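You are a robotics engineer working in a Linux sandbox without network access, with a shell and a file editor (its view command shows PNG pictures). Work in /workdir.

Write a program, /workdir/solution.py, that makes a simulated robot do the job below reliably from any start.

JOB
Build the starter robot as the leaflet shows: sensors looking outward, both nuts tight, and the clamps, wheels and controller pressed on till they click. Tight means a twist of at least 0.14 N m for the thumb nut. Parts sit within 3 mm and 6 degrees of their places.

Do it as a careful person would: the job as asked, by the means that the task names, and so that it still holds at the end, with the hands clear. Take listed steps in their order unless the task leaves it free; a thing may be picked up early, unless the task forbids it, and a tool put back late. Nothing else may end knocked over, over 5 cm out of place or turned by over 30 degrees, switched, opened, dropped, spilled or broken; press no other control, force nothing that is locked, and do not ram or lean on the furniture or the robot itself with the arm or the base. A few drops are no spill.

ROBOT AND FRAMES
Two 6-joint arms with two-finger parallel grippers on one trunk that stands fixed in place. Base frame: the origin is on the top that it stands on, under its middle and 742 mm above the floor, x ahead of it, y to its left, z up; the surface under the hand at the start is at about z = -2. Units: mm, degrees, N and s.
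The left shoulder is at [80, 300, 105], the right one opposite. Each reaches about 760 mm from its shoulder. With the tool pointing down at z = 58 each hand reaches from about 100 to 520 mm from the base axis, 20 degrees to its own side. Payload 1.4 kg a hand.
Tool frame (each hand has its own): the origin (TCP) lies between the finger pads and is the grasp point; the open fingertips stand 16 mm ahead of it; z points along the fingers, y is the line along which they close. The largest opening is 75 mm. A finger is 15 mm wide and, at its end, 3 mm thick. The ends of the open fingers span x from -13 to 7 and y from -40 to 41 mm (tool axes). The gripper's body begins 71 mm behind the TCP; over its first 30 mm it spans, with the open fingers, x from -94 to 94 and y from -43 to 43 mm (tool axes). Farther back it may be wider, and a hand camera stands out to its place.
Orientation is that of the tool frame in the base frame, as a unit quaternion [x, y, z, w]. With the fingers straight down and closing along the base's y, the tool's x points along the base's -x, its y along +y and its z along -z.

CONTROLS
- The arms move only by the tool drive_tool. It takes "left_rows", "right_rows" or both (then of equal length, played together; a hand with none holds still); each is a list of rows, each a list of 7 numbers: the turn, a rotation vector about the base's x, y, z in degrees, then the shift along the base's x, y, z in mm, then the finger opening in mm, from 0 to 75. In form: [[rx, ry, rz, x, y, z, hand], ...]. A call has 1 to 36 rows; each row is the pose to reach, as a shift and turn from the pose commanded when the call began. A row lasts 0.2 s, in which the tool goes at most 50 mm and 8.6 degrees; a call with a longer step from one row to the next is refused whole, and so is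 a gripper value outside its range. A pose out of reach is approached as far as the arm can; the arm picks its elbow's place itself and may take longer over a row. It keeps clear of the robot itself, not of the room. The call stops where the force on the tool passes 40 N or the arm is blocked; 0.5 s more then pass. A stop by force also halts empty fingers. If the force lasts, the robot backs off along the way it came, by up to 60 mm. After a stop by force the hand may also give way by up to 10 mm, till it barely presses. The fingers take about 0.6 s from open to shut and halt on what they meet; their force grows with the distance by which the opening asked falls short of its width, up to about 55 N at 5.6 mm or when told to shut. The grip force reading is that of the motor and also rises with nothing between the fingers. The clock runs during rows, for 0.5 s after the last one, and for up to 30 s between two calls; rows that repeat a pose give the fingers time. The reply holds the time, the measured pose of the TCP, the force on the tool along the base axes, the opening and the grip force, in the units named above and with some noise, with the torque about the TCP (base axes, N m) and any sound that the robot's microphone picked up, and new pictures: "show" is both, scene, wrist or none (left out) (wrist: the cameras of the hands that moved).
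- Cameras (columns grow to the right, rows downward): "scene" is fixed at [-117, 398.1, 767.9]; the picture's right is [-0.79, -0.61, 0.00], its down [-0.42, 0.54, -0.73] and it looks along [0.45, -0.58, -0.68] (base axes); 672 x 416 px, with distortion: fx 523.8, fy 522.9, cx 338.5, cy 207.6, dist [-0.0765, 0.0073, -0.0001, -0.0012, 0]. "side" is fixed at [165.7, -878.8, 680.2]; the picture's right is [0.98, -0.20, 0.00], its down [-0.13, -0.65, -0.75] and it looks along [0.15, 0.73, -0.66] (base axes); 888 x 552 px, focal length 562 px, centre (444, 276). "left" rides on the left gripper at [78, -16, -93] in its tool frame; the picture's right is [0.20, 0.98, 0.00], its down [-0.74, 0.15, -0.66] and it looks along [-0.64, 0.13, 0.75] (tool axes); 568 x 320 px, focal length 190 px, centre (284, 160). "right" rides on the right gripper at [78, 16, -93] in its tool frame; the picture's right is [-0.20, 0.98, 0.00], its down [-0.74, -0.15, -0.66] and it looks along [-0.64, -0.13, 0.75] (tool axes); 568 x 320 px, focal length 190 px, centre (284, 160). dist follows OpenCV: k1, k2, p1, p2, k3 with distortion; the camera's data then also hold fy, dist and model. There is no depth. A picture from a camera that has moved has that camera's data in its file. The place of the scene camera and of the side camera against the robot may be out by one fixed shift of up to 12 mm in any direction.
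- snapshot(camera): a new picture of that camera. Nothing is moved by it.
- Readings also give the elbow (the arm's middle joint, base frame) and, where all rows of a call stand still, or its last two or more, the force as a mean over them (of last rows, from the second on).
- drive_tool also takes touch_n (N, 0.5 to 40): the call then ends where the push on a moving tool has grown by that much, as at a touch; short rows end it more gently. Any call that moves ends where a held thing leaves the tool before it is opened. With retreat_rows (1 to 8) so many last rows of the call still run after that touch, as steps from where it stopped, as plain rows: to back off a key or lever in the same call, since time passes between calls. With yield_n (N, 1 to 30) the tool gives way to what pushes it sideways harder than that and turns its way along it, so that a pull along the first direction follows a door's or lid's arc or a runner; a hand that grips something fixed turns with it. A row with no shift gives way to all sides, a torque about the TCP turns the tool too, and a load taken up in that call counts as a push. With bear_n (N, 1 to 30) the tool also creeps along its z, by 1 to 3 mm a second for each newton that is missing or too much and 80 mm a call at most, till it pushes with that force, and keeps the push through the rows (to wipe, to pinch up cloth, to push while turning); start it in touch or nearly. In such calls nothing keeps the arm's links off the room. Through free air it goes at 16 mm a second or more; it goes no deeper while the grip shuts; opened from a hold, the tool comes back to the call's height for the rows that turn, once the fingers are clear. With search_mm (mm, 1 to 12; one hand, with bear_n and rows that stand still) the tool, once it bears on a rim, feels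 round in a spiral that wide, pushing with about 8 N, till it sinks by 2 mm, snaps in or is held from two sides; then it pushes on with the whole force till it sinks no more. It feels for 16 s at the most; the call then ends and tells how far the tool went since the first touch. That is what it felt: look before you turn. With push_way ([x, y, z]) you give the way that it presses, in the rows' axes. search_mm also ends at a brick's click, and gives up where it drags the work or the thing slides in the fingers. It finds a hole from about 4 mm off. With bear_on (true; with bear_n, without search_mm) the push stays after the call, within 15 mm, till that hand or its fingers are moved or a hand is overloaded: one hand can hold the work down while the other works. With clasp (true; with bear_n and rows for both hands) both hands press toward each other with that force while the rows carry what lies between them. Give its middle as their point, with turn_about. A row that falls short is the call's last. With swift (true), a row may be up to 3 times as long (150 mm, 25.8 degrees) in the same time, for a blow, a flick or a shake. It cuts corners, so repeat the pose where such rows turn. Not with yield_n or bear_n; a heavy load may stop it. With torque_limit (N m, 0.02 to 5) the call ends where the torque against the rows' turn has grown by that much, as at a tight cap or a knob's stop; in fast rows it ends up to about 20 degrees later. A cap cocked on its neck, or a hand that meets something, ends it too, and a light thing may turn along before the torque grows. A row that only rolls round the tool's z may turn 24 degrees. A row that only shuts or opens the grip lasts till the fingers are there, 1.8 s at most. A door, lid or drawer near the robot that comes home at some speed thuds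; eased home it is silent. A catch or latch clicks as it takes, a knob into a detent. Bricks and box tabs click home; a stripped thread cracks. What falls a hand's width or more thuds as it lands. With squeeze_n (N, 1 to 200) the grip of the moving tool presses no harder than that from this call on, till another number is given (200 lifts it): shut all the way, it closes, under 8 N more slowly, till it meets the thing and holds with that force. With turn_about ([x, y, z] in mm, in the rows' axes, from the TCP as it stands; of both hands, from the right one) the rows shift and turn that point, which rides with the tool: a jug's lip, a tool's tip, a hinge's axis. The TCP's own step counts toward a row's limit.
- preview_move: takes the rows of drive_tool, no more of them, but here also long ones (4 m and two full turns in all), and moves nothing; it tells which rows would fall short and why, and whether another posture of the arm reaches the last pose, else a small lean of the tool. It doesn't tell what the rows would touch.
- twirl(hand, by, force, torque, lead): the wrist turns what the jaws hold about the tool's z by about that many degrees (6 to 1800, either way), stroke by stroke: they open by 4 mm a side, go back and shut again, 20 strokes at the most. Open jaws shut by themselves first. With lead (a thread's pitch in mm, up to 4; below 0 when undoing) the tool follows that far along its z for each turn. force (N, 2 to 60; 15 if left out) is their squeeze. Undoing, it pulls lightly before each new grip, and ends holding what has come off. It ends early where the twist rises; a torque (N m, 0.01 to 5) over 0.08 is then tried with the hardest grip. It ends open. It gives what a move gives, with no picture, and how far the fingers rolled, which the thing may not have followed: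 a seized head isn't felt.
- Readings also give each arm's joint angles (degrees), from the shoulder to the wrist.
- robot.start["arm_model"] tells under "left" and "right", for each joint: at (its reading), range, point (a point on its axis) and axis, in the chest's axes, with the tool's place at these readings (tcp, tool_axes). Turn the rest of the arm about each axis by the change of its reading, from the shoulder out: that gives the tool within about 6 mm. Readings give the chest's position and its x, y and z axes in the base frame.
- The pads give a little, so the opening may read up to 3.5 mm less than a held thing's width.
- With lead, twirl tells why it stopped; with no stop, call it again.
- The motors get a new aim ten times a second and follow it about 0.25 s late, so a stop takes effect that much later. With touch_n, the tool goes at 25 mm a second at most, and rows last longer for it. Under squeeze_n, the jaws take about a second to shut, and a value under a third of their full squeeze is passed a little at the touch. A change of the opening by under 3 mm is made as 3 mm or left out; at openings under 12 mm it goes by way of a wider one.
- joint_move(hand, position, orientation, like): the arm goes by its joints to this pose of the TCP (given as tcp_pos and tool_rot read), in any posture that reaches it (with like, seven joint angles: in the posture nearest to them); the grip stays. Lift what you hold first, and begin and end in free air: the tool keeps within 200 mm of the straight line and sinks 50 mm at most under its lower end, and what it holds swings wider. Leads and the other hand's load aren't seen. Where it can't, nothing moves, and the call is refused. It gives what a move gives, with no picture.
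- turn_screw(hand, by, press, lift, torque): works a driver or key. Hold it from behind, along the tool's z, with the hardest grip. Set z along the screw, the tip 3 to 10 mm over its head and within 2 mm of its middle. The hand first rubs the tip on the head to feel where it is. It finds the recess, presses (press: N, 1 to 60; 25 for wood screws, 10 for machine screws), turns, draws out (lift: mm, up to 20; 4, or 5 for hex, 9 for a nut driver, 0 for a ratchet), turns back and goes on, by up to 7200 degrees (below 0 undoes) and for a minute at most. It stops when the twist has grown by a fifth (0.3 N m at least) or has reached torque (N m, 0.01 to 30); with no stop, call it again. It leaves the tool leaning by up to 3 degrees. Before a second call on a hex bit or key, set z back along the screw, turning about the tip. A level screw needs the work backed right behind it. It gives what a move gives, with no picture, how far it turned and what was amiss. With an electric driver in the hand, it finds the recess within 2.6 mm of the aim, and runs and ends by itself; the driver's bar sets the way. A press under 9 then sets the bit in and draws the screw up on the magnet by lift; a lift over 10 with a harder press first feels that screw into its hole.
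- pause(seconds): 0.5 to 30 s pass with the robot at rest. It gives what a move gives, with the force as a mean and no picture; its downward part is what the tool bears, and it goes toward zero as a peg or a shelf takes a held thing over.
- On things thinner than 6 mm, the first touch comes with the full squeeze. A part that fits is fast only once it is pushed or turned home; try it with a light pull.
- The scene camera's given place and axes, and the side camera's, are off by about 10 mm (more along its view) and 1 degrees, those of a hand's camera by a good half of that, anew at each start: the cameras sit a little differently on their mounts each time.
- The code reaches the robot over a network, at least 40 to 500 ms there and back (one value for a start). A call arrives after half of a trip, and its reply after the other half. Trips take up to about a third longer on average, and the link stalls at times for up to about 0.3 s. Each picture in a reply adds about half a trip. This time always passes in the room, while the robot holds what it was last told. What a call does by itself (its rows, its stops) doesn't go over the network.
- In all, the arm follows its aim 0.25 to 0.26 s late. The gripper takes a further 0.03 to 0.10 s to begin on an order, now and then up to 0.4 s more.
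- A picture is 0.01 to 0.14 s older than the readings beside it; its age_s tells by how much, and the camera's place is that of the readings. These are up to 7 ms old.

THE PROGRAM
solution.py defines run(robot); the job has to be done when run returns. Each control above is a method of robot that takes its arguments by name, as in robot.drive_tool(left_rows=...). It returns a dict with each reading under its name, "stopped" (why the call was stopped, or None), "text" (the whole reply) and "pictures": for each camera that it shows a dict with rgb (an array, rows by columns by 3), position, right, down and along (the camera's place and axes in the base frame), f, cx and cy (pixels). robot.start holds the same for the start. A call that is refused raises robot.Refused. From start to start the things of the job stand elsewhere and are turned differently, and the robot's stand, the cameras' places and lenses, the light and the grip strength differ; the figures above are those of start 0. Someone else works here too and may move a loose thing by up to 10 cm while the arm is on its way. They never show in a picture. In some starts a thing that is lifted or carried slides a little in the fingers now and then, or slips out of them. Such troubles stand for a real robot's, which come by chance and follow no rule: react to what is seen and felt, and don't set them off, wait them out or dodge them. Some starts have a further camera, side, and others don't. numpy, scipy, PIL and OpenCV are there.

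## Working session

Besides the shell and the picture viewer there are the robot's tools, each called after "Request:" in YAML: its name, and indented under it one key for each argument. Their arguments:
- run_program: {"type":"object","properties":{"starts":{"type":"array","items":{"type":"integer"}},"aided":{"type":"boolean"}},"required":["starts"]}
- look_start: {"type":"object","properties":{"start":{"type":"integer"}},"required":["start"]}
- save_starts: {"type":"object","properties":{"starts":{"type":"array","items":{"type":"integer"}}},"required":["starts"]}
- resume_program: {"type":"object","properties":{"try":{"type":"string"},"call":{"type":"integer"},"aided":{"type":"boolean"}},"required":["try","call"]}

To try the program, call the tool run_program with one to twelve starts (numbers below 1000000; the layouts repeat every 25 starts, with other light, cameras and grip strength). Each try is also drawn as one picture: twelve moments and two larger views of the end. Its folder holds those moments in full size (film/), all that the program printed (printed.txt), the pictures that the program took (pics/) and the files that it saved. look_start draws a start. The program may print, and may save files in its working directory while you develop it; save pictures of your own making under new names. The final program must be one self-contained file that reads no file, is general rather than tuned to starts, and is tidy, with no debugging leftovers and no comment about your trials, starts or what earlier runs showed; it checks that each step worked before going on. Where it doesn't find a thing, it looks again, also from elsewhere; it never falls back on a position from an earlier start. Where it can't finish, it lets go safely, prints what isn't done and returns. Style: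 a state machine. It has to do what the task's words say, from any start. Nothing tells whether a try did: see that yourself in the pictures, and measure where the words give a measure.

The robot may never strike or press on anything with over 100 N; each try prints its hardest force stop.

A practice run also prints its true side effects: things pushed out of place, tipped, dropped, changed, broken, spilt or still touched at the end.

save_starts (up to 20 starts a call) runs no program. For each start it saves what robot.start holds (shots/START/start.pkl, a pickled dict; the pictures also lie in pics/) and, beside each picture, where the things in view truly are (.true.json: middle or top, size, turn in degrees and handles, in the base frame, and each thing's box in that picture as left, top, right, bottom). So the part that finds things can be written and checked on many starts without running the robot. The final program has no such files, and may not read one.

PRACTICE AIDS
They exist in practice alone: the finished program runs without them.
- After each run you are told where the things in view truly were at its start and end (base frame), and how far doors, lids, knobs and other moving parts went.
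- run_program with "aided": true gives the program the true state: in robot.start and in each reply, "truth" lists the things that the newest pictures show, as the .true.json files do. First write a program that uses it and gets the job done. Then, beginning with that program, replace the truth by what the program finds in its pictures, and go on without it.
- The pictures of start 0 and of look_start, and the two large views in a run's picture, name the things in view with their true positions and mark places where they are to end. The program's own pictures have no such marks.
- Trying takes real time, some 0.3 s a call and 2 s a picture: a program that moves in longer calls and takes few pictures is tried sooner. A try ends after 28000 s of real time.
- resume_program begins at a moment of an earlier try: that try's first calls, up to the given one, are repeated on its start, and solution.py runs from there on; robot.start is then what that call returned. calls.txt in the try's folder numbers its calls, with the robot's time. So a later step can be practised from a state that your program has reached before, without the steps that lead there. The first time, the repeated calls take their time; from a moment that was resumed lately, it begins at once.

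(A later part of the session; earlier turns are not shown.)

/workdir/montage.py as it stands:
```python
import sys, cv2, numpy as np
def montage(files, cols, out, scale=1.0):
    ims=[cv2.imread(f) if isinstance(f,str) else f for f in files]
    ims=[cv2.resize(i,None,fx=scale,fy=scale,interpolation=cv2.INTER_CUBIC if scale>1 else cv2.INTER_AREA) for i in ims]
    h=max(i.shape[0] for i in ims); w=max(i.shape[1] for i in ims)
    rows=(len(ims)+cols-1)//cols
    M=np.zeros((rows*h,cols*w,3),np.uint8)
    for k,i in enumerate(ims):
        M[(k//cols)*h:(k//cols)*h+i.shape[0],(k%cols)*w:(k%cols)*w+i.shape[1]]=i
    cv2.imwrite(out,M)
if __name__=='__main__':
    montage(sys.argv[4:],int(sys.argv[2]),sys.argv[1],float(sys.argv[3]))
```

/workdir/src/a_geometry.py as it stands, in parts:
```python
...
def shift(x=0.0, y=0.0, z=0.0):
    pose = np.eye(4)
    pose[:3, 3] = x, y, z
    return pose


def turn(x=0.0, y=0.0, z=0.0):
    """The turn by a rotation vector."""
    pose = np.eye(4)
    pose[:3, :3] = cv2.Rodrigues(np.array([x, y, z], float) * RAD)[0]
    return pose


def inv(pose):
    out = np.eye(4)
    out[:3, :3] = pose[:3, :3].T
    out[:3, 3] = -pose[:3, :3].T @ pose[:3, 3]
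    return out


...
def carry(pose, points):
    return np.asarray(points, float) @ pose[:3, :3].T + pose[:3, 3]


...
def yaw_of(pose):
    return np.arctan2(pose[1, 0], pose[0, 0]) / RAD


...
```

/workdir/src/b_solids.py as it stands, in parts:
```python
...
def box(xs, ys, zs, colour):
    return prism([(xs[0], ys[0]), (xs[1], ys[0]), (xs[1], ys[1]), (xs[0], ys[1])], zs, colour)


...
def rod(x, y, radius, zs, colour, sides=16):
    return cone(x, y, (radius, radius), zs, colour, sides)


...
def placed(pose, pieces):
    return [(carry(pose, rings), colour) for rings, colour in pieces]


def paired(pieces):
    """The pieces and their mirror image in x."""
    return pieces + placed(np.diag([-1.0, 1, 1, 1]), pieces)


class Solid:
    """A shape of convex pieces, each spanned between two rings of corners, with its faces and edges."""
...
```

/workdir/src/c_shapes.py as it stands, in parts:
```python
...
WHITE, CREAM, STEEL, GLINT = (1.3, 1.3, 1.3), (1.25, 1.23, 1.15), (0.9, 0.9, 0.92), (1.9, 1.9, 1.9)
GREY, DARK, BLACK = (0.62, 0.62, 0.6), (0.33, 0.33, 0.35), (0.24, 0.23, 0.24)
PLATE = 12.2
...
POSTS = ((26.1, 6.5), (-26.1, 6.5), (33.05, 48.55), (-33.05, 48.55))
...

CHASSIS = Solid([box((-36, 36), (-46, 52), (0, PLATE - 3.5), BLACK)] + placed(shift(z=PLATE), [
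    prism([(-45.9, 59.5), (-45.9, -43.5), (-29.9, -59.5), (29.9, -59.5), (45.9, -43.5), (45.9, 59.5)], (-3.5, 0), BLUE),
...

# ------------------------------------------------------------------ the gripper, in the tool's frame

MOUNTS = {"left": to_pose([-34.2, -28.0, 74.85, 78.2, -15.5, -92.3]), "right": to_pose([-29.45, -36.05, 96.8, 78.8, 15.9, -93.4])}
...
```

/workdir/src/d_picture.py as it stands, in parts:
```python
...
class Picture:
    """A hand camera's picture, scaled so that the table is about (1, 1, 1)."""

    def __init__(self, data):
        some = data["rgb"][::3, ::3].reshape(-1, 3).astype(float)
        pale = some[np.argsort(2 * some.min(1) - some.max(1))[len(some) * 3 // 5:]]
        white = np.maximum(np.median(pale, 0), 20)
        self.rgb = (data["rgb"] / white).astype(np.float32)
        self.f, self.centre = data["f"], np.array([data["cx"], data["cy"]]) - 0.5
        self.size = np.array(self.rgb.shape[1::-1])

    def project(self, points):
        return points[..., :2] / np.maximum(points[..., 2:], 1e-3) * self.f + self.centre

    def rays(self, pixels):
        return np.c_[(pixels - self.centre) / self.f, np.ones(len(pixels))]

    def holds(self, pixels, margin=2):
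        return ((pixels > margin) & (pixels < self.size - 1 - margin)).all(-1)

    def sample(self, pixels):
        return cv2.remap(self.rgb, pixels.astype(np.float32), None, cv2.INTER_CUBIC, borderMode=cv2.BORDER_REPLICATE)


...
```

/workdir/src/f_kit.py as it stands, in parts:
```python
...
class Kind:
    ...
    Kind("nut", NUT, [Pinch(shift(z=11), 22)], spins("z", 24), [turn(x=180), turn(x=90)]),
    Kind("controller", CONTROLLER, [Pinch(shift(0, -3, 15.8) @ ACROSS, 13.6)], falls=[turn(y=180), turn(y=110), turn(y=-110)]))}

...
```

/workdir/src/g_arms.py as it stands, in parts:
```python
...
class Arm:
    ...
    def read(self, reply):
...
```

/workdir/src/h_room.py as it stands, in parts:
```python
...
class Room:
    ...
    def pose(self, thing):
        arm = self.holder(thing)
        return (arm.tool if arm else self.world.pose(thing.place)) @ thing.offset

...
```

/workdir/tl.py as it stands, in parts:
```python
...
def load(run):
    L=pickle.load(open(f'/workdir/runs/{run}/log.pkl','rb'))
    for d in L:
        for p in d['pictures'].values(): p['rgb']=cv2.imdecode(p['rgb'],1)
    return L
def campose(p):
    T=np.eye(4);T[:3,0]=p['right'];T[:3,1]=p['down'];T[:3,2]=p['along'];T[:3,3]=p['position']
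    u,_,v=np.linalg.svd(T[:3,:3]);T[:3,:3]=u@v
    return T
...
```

View /tmp/m.png

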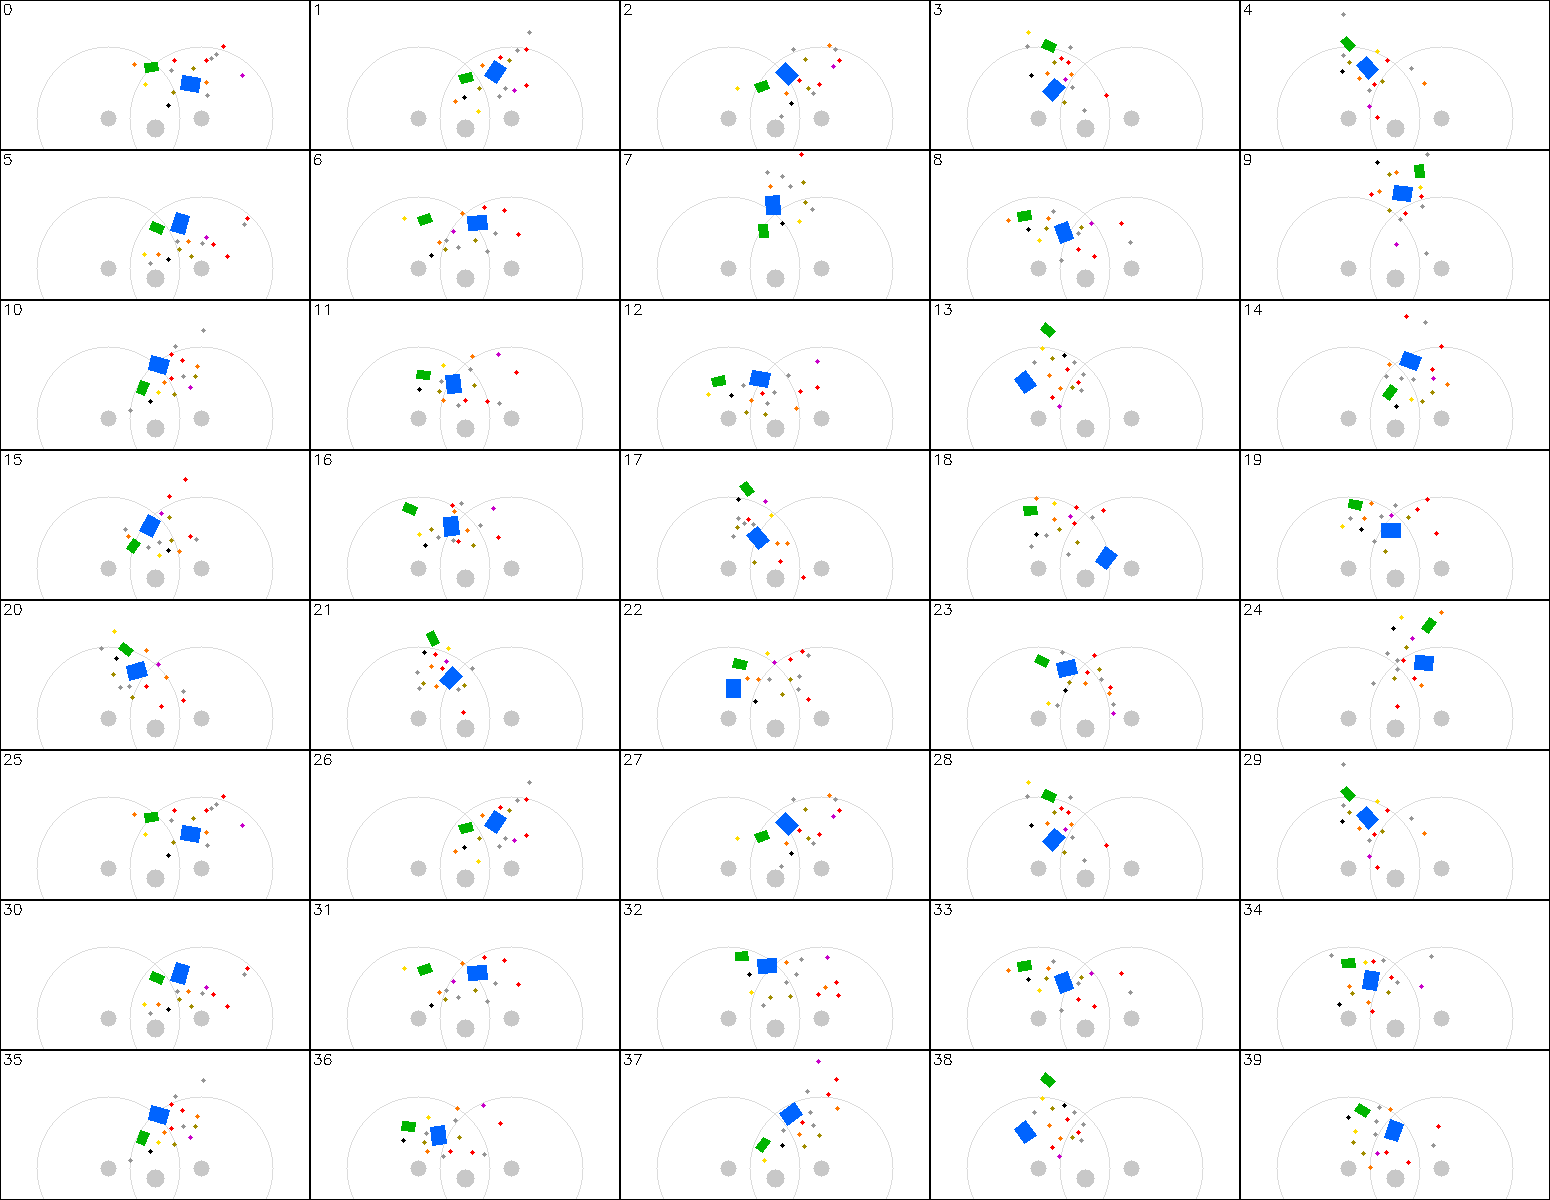

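```bash
cd /workdir && python3 montage.py /tmp/m.png 3 0.76 $(for s in 7 9 24 21 14 4 17 15 10; do echo shots/$s/pics/000_scene.png; done) && for s in 7 9 24 21 14 4; do cat shots/$s/pics/000_scene.json | cut -c1-170; echo; done
```

```text
{"position": [1234.7, -592.7, 660.5], "right": [0.5306, 0.8476, 0.0], "down": [0.4943, -0.3095, -0.8123], "along": [-0.6885, 0.4311, -0.5832], "f": 475.9, "cx": 338.5, "c

{"position": [-213.5, 398.9, 1147.8], "right": [-0.5099, -0.8602, 0.0], "down": [-0.6764, 0.401, -0.6178], "along": [0.5315, -0.315, -0.7863], "f": 523.8, "cx": 338.5, "c

{"position": [946.8, 414.9, 782.7], "right": [-0.7561, 0.6544, 0.0], "down": [0.4593, 0.5307, -0.7123], "along": [-0.4662, -0.5386, -0.7019], "f": 523.8, "cx": 338.5, "cy

{"position": [-280.6, -225.2, 653.3], "right": [0.4977, -0.8673, 0.0], "down": [-0.5387, -0.3091, -0.7837], "along": [0.6798, 0.3901, -0.6211], "f": 523.8, "cx": 338.5, "

{"position": [-245.0, 135.2, 739.4], "right": [-0.3585, -0.9335, 0.0], "down": [-0.6519, 0.2503, -0.7158], "along": [0.6682, -0.2566, -0.6983], "f": 523.8, "cx": 338.5, "

{"position": [-236.0, -155.0, 708.6], "right": [0.4551, -0.8904, 0.0], "down": [-0.5963, -0.3048, -0.7427], "along": [0.6613, 0.338, -0.6696], "f": 523.8, "cx": 338.5, "c
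```

View /tmp/m.png

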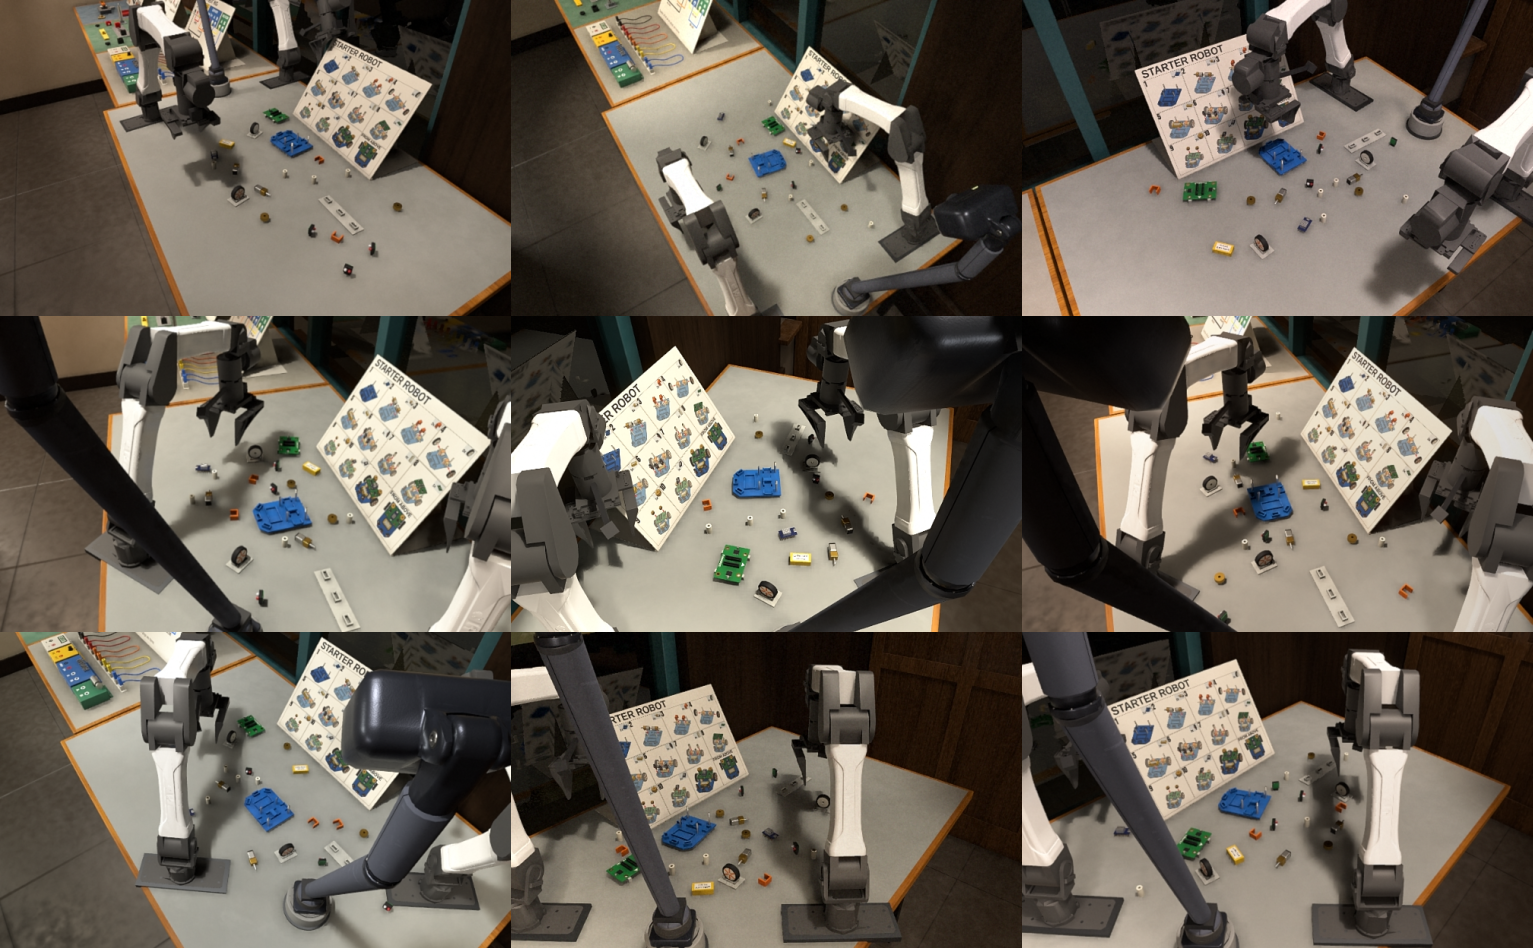

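```bash
cd /workdir && cat > t_v2.py <<'E'
from tl import *
for s in range(50):
    S=pickle.load(open(f'shots/{s}/start.pkl','rb'))
    if abs(S['left_tcp_pos'][0]-397)>15 or abs(S['right_tcp_pos'][0]-397)>15 or abs(S['left_tcp_pos'][2]-118)>15 or abs(S['right_tcp_pos'][2]-118)>15: print(s,S['left_tcp_pos'],S['right_tcp_pos'],S['left_joint angles'],S['right_joint angles'])
print({k:v for k,v in S['pictures']['scene'].items() if k!='rgb'})
print([s for s in range(50) if 'side' not in pickle.load(open(f'shots/{s}/start.pkl','rb'))['pictures']])
a=cv2.imread('shots/21/pics/000_scene.png')[30:330,400:672]; b=cv2.imread('shots/7/pics/000_scene.png')[40:250,370:600]
montage([cv2.resize(a,None,fx=2,fy=2,interpolation=cv2.INTER_CUBIC),(255*(cv2.resize(b,None,fx=3,fy=3,interpolation=cv2.INTER_CUBIC)/255)**.5).astype(np.uint8)],2,'/tmp/m.png')
E
python3 t_v2.py
```

```text
3 [397.7, 297.1, 118.2] [298.5, -243.2, 124.7] [0.3, 25.8, 0.0, 74.5, 80.9, 89.7, 0.3] [11.2, 4.8, 0.0, 99.9, 76.8, 89.8, 11.4]
7 [306.9, 297.1, 180.0] [397.7, -297.2, 119.8] [0.6, -20.9, 0.0, 110.8, 61.6, 89.9, 0.5] [0.4, 26.4, 0.0, 73.4, 82.0, 89.8, 0.3]
10 [304.9, 297.7, 135.5] [397.5, -297.1, 119.0] [0.4, 4.8, 0.0, 97.4, 79.0, 89.9, 0.4] [0.4, 26.4, 0.0, 73.6, 81.7, 89.8, 0.4]
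13 [398.1, 296.4, 122.7] [298.3, -241.7, 125.9] [0.4, 26.0, 0.0, 73.3, 81.9, 89.7, 0.4] [11.3, 4.9, 0.0, 99.6, 77.1, 89.5, 11.4]
14 [298.3, 243.6, 129.7] [397.8, -297.2, 120.3] [11.2, 4.5, 0.0, 99.1, 77.6, 89.9, 11.3] [0.4, 26.3, 0.0, 73.4, 81.9, 89.9, 0.4]
15 [296.9, 243.4, 140.6] [398.0, -297.4, 119.7] [11.3, 4.6, 0.0, 96.6, 80.4, 89.8, 11.3] [0.3, 26.5, 0.0, 73.3, 82.0, 89.9, 0.5]
17 [397.9, 296.9, 121.8] [310.2, -297.9, 181.6] [0.4, 25.9, 0.0, 73.7, 81.6, 89.8, 0.4] [0.5, -20.6, 0.0, 110.5, 61.1, 90.2, 0.4]
20 [396.4, 296.6, 117.9] [305.2, -297.6, 130.2] [0.4, 25.8, 0.0, 74.7, 81.1, 89.8, 0.4] [0.4, 3.3, 0.0, 99.9, 76.3, 89.8, 0.4]
21 [396.1, 296.8, 117.1] [306.1, -297.3, 125.0] [0.4, 25.8, 0.0, 74.9, 80.9, 89.8, 0.4] [0.4, 5.1, 0.0, 99.5, 76.7, 89.9, 0.6]
27 [397.8, 298.9, 102.5] [398.0, -296.9, 126.4] [0.2, 26.1, 0.0, 77.8, 77.7, 90.1, 0.2] [0.4, 25.1, 0.0, 73.6, 81.6, 89.9, 0.3]
28 [397.8, 297.1, 123.5] [298.3, -243.4, 125.2] [0.3, 25.9, 0.0, 73.2, 82.1, 89.7, 0.3] [11.2, 4.7, 0.0, 99.9, 76.8, 89.8, 11.4]
35 [297.9, 243.4, 135.7] [397.6, -297.0, 119.1] [11.3, 4.5, 0.0, 97.7, 79.0, 89.9, 11.3] [0.3, 26.4, 0.0, 73.7, 81.7, 89.8, 0.4]
38 [397.9, 296.5, 122.9] [298.5, -241.8, 126.1] [0.4, 25.8, 0.0, 73.5, 81.8, 89.7, 0.4] [11.3, 4.9, 0.0, 99.6, 77.1, 89.5, 11.4]
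39 [397.3, 297.0, 126.2] [309.3, -299.8, 181.6] [0.4, 26.1, 0.0, 72.4, 83.0, 89.9, 0.4] [0.5, -20.5, 0.0, 110.3, 61.5, 90.9, 0.8]
40 [297.1, 243.6, 140.9] [397.7, -297.4, 119.6] [11.3, 4.6, 0.0, 96.6, 80.4, 89.8, 11.3] [0.3, 26.5, 0.0, 73.4, 82.0, 89.9, 0.5]
42 [398.0, 297.0, 121.8] [310.4, -297.9, 181.5] [0.4, 25.9, 0.0, 73.6, 81.6, 89.8, 0.4] [0.5, -20.6, 0.0, 110.5, 61.1, 90.2, 0.4]
45 [396.5, 296.8, 117.4] [305.5, -297.4, 130.3] [0.4, 25.9, 0.0, 74.6, 81.1, 89.8, 0.4] [0.4, 3.4, 0.0, 99.9, 76.3, 89.8, 0.4]
46 [396.3, 296.8, 117.3] [306.1, -297.3, 124.8] [0.4, 25.8, 0.0, 74.8, 80.9, 89.8, 0.4] [0.4, 5.1, 0.0, 99.5, 76.7, 89.9, 0.6]
48 [399.2, 296.9, 123.4] [297.2, -243.2, 126.0] [0.3, 25.9, 0.0, 73.2, 81.7, 89.6, 0.4] [11.3, 4.6, 0.0, 99.9, 77.1, 89.8, 11.3]
{'position': array([1117.8,  290.8,  685.8]), 'right': array([-0.53,  0.85,  0.  ]), 'down': array([ 0.52,  0.33, -0.79]), 'along': array([-0.67, -0.42, -0.62]), 'f': 523.8, 'cx': 338.5, 'cy': 207.6, 'fy': 522.9, 'dist': array([-0.08,  0.01, -0.  , -0.  ,  0.  ]), 'model': 'radial', 'age_s': 0.046}
[]
```

View /tmp/m.png

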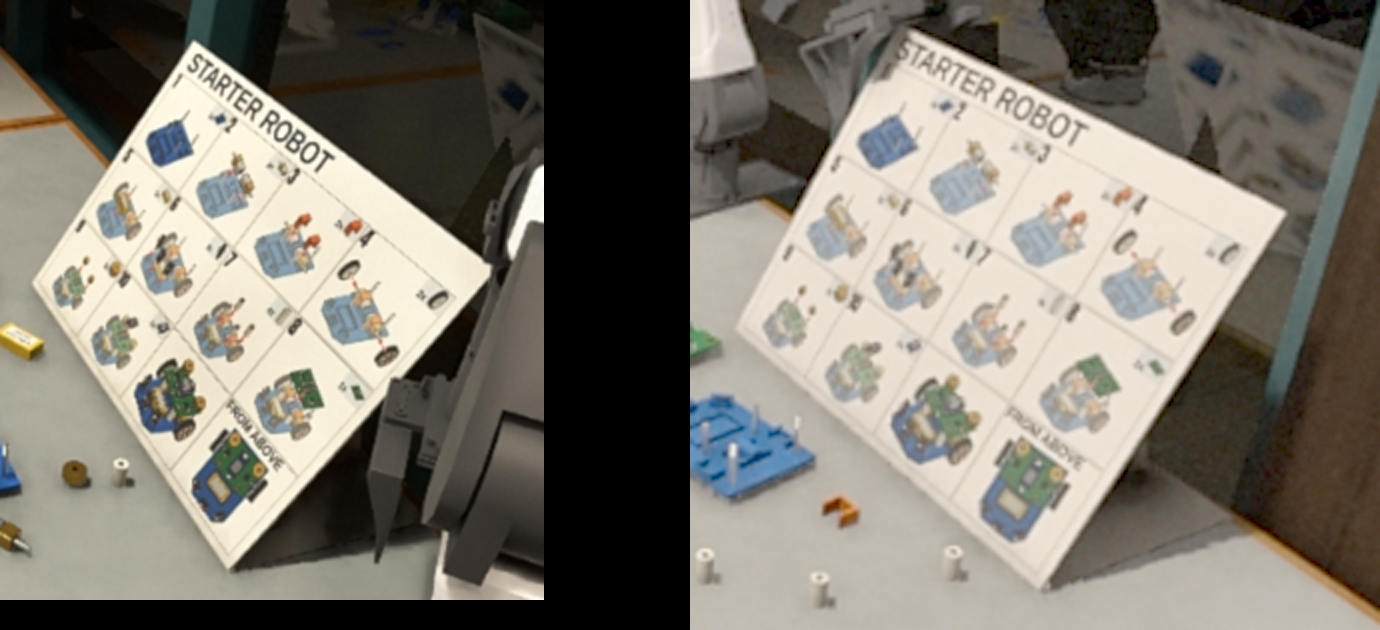

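```bash
cd /workdir && cat > t_v2.py <<'E'
from tl import *
from scipy.optimize import least_squares
def pj(p,X):
    c=carry(inv(campose(p)),X); u=c[...,:2]/c[...,2:]; r=(u**2).sum(-1)[...,None]; k=p.get('dist',[0,0])
    return u*(1+k[0]*r+k[1]*r*r)*[p['f'],p.get('fy',p['f'])]+[p['cx'],p['cy']]
ims=[]
for s,C,x0 in ((21,np.array([(32,283),(232,570),(491,267),(193,41)])/2+(400,30),(500,0,-140)),(7,(np.array([(736,330),(1043,590),(1286,212),(907,29)])-(690,0))/3+(370,40),(480,120,0))):
    p=pickle.load(open(f'shots/{s}/start.pkl','rb'))['pictures']['scene']
    F=lambda v:shift(v[0],v[1],-2)@turn(z=v[2])@turn(x=v[5])
    f=lambda v:(pj(p,carry(F(v),[(-v[3]/2,0,0),(v[3]/2,0,0),(v[3]/2,v[4],0),(-v[3]/2,v[4],0)]))-C).ravel()
    r=least_squares(f,[*x0,400,330,60]); print(r.x,r.fun); v=r.x
    g=np.dstack(np.meshgrid(np.linspace(-v[3]/2,v[3]/2,int(v[3]*1.5)),np.linspace(v[4],0,int(v[4]*1.5)),0))
    ims.append(cv2.remap(p['rgb'][...,::-1],(pj(p,carry(F(v),g))-.5).astype(np.float32),None,cv2.INTER_CUBIC))
montage(ims,2,'/tmp/m.png')
E
python3 t_v2.py
```

```text
[ 484.81  -50.36 -134.46  420.1   302.5    61.79] [ 0.64  0.65 -0.6  -0.74  0.64  0.53 -0.74 -0.46]
[502.67 140.56  -5.91 436.19 312.62  60.17] [ 0.81  0.37 -0.78 -0.46  0.83  0.17 -0.89 -0.02]
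```

View /tmp/m.png

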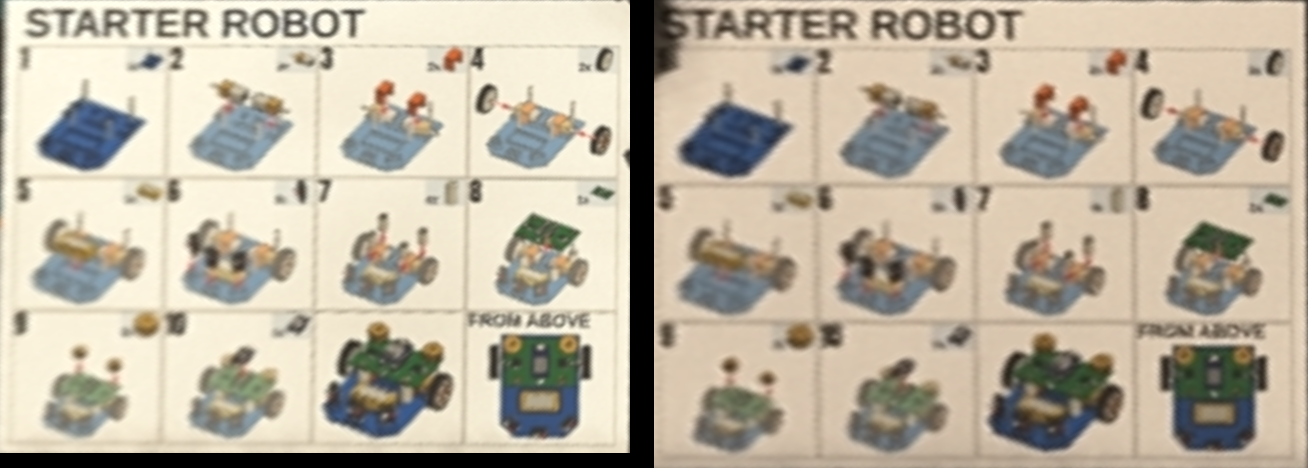

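```bash
cd /workdir && python3 - <<'E'
s=open('src/c_shapes.py').read()
s=s.replace("CHASSIS = Solid([box((-36, 36), (-46, 52), (0, PLATE - 3.5), BLACK)] + placed(","CHASSIS = Solid(paired([rod(*POSTS[2], 5, (0, PLATE - 3.5), DARK, 6)]) + placed(")
s=s.replace('''
# ------------------------------------------------------------------ the gripper''','''LEAFLET = Solid([(np.array([[(x, 0, 0), (x, 190, 0), (x, 152, 264)] for x in (-214, 214)], float), CREAM)])

# ------------------------------------------------------------------ the gripper''')
open('src/c_shapes.py','w').write(s)
s=open('src/d_picture.py').read()
s=s.replace('''"""A hand camera's picture, scaled''','''"""A camera's picture, freed of distortion and scaled''')
s=s.replace('''        self.size = np.array''','''        if "dist" in data:
            lens = np.array([[self.f, 0, self.centre[0]], [0, self.f, self.centre[1]], [0, 0, 1]])
            self.rgb = cv2.undistort(self.rgb, lens, np.array(data["dist"], float))
        self.size = np.array''')
open('src/d_picture.py','w').write(s)
s=open('src/f_kit.py').read()
s=s.replace("turn(y=110), turn(y=-110)]))}","turn(y=110), turn(y=-110)]),\n    Kind(\"leaflet\", LEAFLET, []))}")
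open('src/f_kit.py','w').write(s)
E
cat > src/ia_leaflet.py <<'E'
# ------------------------------------------------------------------ finding the leaflet, which the arms have to keep clear of


def leaflet_ink(across, up):
    """How dark the print is at points of the sheet: its title and its twelve drawings."""
    ink = 0.35 * (np.abs(across + 80) < 113) * (np.abs(up - 286) < 11)
    for index, (y, x) in enumerate(itertools.product((215, 126, 46), (-150, -50, 50, 150))):
        radius, darkness = {0: (30, 0.75), 10: (37, 0.7), 11: (35, 0.7)}.get(index, (30, 0.36))
        ink = ink + darkness * np.clip((radius - np.hypot(across - x, up - y)) / 14 + 0.5, 0, 1)
    sheet = np.abs(across) < 210
    return (ink - (ink * sheet).sum() / sheet.sum()) * sheet


def leaflet_likeness(picture, camera, frame, backs, alongs):
    """How well the picture shows the leaflet's print for each shift back from frame and along it."""
    across, up = np.meshgrid(np.arange(alongs[0] - 250, alongs[-1] + 250, 10.0), np.arange(5, 300, 10.0))
    inks = leaflet_ink(across - alongs[:, None, None], up).reshape(len(alongs), -1).astype(np.float32)
    grey = cv2.GaussianBlur(picture.rgb[..., :2].mean(2), None, 2)

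    def likeness(pose):
        view = inv(camera) @ pose
        points = (carry(view @ turn(x=60), np.dstack([across, up, 0 * up])) + backs[:, None, None, None] * view[:3, 1])
        strips = cv2.remap(grey, np.vstack(picture.project(points.astype(np.float32))).astype(np.float32), None, cv2.INTER_LINEAR)
        paper = cv2.morphologyEx(strips, cv2.MORPH_CLOSE, np.ones((1, 11)))
        dark = (paper - strips) / (paper + 0.1) * np.clip(2.5 * paper - 0.6, 0, 1)
        return (dark.reshape(len(backs), -1) @ inks.T) * (carry(turn(x=-60), inv(view)[:3, 3])[2] + 0.87 * backs > 40)[:, None]

    return np.array([likeness(pose) for pose in frame])


def find_leaflet(views, near=None):
    """The leaflet's pose on the table, from (picture, camera) pairs; anywhere, or near a pose."""
    if near is None:
        frames, backs, alongs = [turn(z=yaw) for yaw in range(-210, 31, 4)], np.arange(0, 750, 12.0), np.arange(-720, 721, 12.0)
    else:
        frames, backs, alongs = [near @ turn(z=yaw) for yaw in range(-8, 9)], np.arange(-45, 46, 3.0), np.arange(-45, 46, 3.0)
    scores = sum(leaflet_likeness(picture, camera, frames, backs, alongs) for picture, camera in views)
    frame, back, along = np.unravel_index(scores.argmax(), scores.shape)
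    return frames[frame] @ shift(alongs[along], backs[back]), scores.max()


E
cat > t_leaf.py <<'E'
from tl import *
import json,time
out={}; ims=[]
for s in list(range(25))+[32,34,37,39,48]:
    S=pickle.load(open(f'shots/{s}/start.pkl','rb')); V={c:(Picture(p),campose(p)) for c,p in S['pictures'].items()}; t=time.time()
    R=[find_leaflet([V[c] for c in cs]) for cs in (['scene','side','left','right'],['scene','left','right'])]
    P=R[0][0]; X=carry(inv(P),[t['centre'] for t in json.load(open(f'shots/{s}/pics/000_scene.true.json'))['things']])
    print(s,*[np.r_[p[:2,3],yaw_of(p),v].round().astype(int) for p,v in R],X.min(0)[:2].round(),X.max(0)[:2].round(),round(time.time()-t)); out[s]=P
pickle.dump(out,open('/tmp/leaf.pkl','wb'))
E
python3 t_leaf.py
```

```text
0 [ 510 -183  -82   52] [ 510 -183  -82   33] [-325. -350.] [357. -14.] 8
1 [472 -86 -42  55] [455 -87 -42  45] [-319. -364.] [332. -40.] 6
2 [469  31 -34  54] [624 120 -90  33] [-295. -389.] [273.  62.] 6
3 [516 480 -90  33] [516 493 -94  35] [ 109. -400.] [620. 103.] 6
4 [ 533   86 -134   63] [ 458    8 -134   42] [-322. -353.] [369.  32.] 6
5 [ 432 -180  -90   54] [ 434 -186  -86   41] [-251. -338.] [423. -44.] 6
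6 [463  74 -78  46] [470  60 -74  32] [-326. -328.] [374.  -6.] 6
7 [497 141  -6  42] [509 138  -2  34] [-184. -390.] [466. -38.] 6
8 [455 130 -98  43] [443 132 -98  31] [-352. -342.] [454. -32.] 6
9 [ 548 -209 -178   62] [ 548 -209 -178   37] [-258. -364.] [390.  10.] 6
10 [493  26 -38  78] [524  47 -38  49] [-377. -345.] [322. -91.] 6
11 [515  36 -86  59] [515  36 -86  27] [-280. -370.] [357. -53.] 6
12 [419 120 -82  42] [504  84 -90  31] [-337. -337.] [391. -40.] 6
13 [ 492   26 -134   53] [ 448  -49 -138   33] [-255. -392.] [174. -47.] 6
14 [537 -31 -42  41] [ 541 -378 -126   31] [-309. -399.] [222.  95.] 6
15 [485  17 -38  57] [453  16 -30  32] [-293. -371.] [252.  37.] 6
16 [499  95 -86  63] [499  95 -86  47] [-263. -299.] [297. -17.] 6
17 [ 440  -40 -138   44] [ 440  -40 -138   25] [-251. -354.] [418. -38.] 6
18 [528  36 -90  46] [528  36 -90  40] [-318. -400.] [174. -13.] 6
19 [564  24 -90  43] [541   2 -86  29] [-316. -389.] [291. -55.] 6
20 [ 484  -17 -134   42] [ 448  -63 -130   27] [-304. -324.] [333. -39.] 6
21 [ 467  -34 -134   45] [ 485  -51 -134   44] [-253. -382.] [218. -44.] 6
22 [543  16 -82  61] [545   4 -82  39] [-293. -388.] [223. -56.] 6
23 [521  48 -94  72] [533  47 -94  48] [-226. -407.] [265. -36.] 6
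24 [ 480 -256  174   56] [ 479 -267  174   40] [-276. -373.] [366.  20.] 6
32 [507 -11 -98  56] [481 -10 -94  36] [-219. -369.] [438.  -3.] 6
34 [458 164 -86  47] [458 164 -86  37] [-248. -350.] [399.  32.] 6
37 [468  15 -38  77] [485  17 -38  44] [-313. -359.] [413. -55.] 6
39 [ 438  -38 -130   46] [ 401 -120 -134   31] [-234. -410.] [306.  78.] 6
48 [ 493    8 -138   64] [ 502   16 -138   40] [-231. -418.] [254. -41.] 7
```

```bash
cd /workdir && python3 - <<'E'
s=open('src/ia_leaflet.py').read()
a=s.index('def leaflet_ink'); b=s.index('def find_leaflet')
s=s[:a]+'''def leaflet_ink(across, up):
    """How dark the print is at points of the sheet: its title and its twelve drawings."""
    ink = 0.25 * (np.abs(across + 80) < 113) * (np.abs(up - 286) < 11)
    for index, (y, x) in enumerate(itertools.product((215, 126, 46), (-150, -50, 50, 150))):
        radius, darkness = {0: (30, 0.75), 10: (37, 0.7), 11: (35, 0.7)}.get(index, (30, 0.36))
        ink = ink + darkness * np.clip((radius - np.hypot(across - x, up - y)) / 16 + 0.5, 0, 1)
    return ink


def leaflet_likeness(picture, camera, frames, backs, alongs):
    """How well the picture shows the leaflet's print, for each frame and each shift back from it and along it."""
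    across, up = np.meshgrid(np.arange(alongs[0] - 250, alongs[-1] + 250, 10.0), np.arange(5, 300, 10.0))
    on_sheet = across.ravel() - alongs[:, None]
    inks, sheets = leaflet_ink(on_sheet, up.ravel()).T.astype(np.float32), (np.abs(on_sheet.T) < 210).astype(np.float32)
    red = cv2.GaussianBlur(picture.rgb[..., 0], None, 1.5)

    def likeness(frame):
        view = inv(camera) @ frame
        points = carry(view @ turn(x=60), np.dstack([across, up, 0 * up])) + backs[:, None, None, None] * view[:3, 1]
        strips = cv2.remap(red, np.vstack(picture.project(points)).astype(np.float32), None, cv2.INTER_LINEAR)
        paper = cv2.morphologyEx(strips, cv2.MORPH_CLOSE, np.ones((1, 11)))
        dark, lit = (values.reshape(len(backs), -1) for values in (1 - strips / (paper + 0.01), np.clip(3 * paper - 0.9, 0, 1)))
        count, darks, ink = lit @ sheets + 1, lit * dark @ sheets, lit @ inks
        shared = np.maximum(lit * dark @ inks - darks * ink / count, 0)
        fit = shared ** 2 / (lit * dark ** 2 @ sheets - darks ** 2 / count + 1) / (lit @ inks ** 2 - ink ** 2 / count + 1)
        return count * fit ** 2 * (carry(turn(x=-60), inv(view)[:3, 3])[2] + 0.87 * backs > 40)[:, None]

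    return np.array([likeness(frame) for frame in frames])


'''+s[b:]
open('src/ia_leaflet.py','w').write(s)
E
sed -i "s/\['scene','left','right'\])\]/['scene','left','right'],['left','right'])]/" t_leaf.py; python3 t_leaf.py
```

```text
0 [ 509 -171  -82  271] [ 509 -171  -82  251] [547 124 -34  25] [-313. -350.] [369. -14.] 12
1 [455 -87 -42 472] [455 -87 -42 471] [466 -82 -34  85] [-307. -352.] [344. -28.] 11
2 [469  31 -34 259] [ 783 -104  -78   61] [ 783 -104  -78   61] [-295. -389.] [273.  62.] 11
3 [ 407   41 -134  313] [ 407   41 -134  313] [ 484    0 -138  189] [-382. -258.] [268.  47.] 11
4 [ 541   94 -134  490] [ 516   85 -134  317] [ 533   86 -134   73] [-310. -353.] [381.  32.] 9
5 [ 422 -187  -86  209] [ 422 -187  -86  209] [ 444 -168  -90   57] [-276. -312.] [413. -63.] 10
6 [460  89 -82 122] [487  68 -82  88] [454  50 -70  57] [-309. -316.] [407. -28.] 10
7 [509 138  -2 443] [509 138  -2 443] [ 440  132 -130   29] [-202. -386.] [434. -61.] 10
8 [443 132 -98 358] [443 132 -98 356] [468 468 -90  30] [-352. -330.] [454. -20.] 10
9 [ 548 -209 -178  295] [ 548 -209 -178  120] [ 553 -207 -174   77] [-258. -364.] [390.  10.] 10
10 [524  47 -38 497] [524  47 -38 497] [609 -20 -34  57] [-389. -381.] [ 310. -127.] 10
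11 [516  36 -82 415] [ 549  347 -114   48] [504  23 -86  39] [-296. -387.] [344. -63.] 10
12 [408 118 -82 211] [408 118 -82 201] [455 426 -58  49] [-337. -325.] [391. -28.] 10
13 [ 458   42 -134  409] [ 458   42 -134  409] [ 528   23 -138  117] [-267. -356.] [162. -11.] 10
14 [474  42 -42 251] [474  42 -42 251] [463 -12 -38  50] [-213. -411.] [318.  83.] 10
15 [485  17 -38 384] [442  20 -38 187] [501   1 -42  46] [-293. -371.] [252.  37.] 10
16 [499  95 -86 416] [499  95 -86 410] [489 472 -78  57] [-263. -299.] [297. -17.] 10
17 [ 449  -30 -142  165] [740  96 -78  87] [ 475  -25 -138   81] [-231. -347.] [444. -43.] 11
18 [520  36 -94 193] [520  36 -94 193] [481 455 -82  65] [-312. -379.] [201. -24.] 11
19 [557  45 -94 184] [567  21 -94 106] [567  21 -94 106] [-279. -382.] [330. -30.] 10
20 [ 484  -17 -134  409] [ 442  -43 -134  324] [ 527   12 -130  122] [-304. -324.] [333. -39.] 10
21 [ 485  -51 -134  425] [ 485  -51 -134  425] [ 509   -8 -134  235] [-253. -406.] [218. -68.] 10
22 [545   4 -82 500] [545   4 -82 454] [539 137 -62  42] [-305. -388.] [211. -56.] 9
23 [533  47 -94 521] [533  47 -94 520] [484 479 -86  62] [-226. -419.] [265. -48.] 9
24 [ 479 -267  174  317] [ 479 -267  174  296] [ 487 -281  170   65] [-276. -385.] [366.   8.] 9
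32 [481   2 -94 283] [481   2 -94 271] [507 -11 -98  80] [-212. -338.] [431.   0.] 10
34 [447 152 -86 179] [447 152 -86 179] [468 168 -90  56] [-260. -338.] [387.  44.] 10
37 [468  15 -38 610] [485  17 -38 489] [528 -83 -18  68] [-313. -359.] [413. -55.] 10
39 [ 391  -27 -134  339] [ 391  -27 -134  339] [ 828  548 -102   58] [-240. -362.] [283. 137.] 10
48 [ 493    8 -138  395] [ 494   25 -138  309] [ 497    7 -142  133] [-231. -418.] [254. -41.] 10
```

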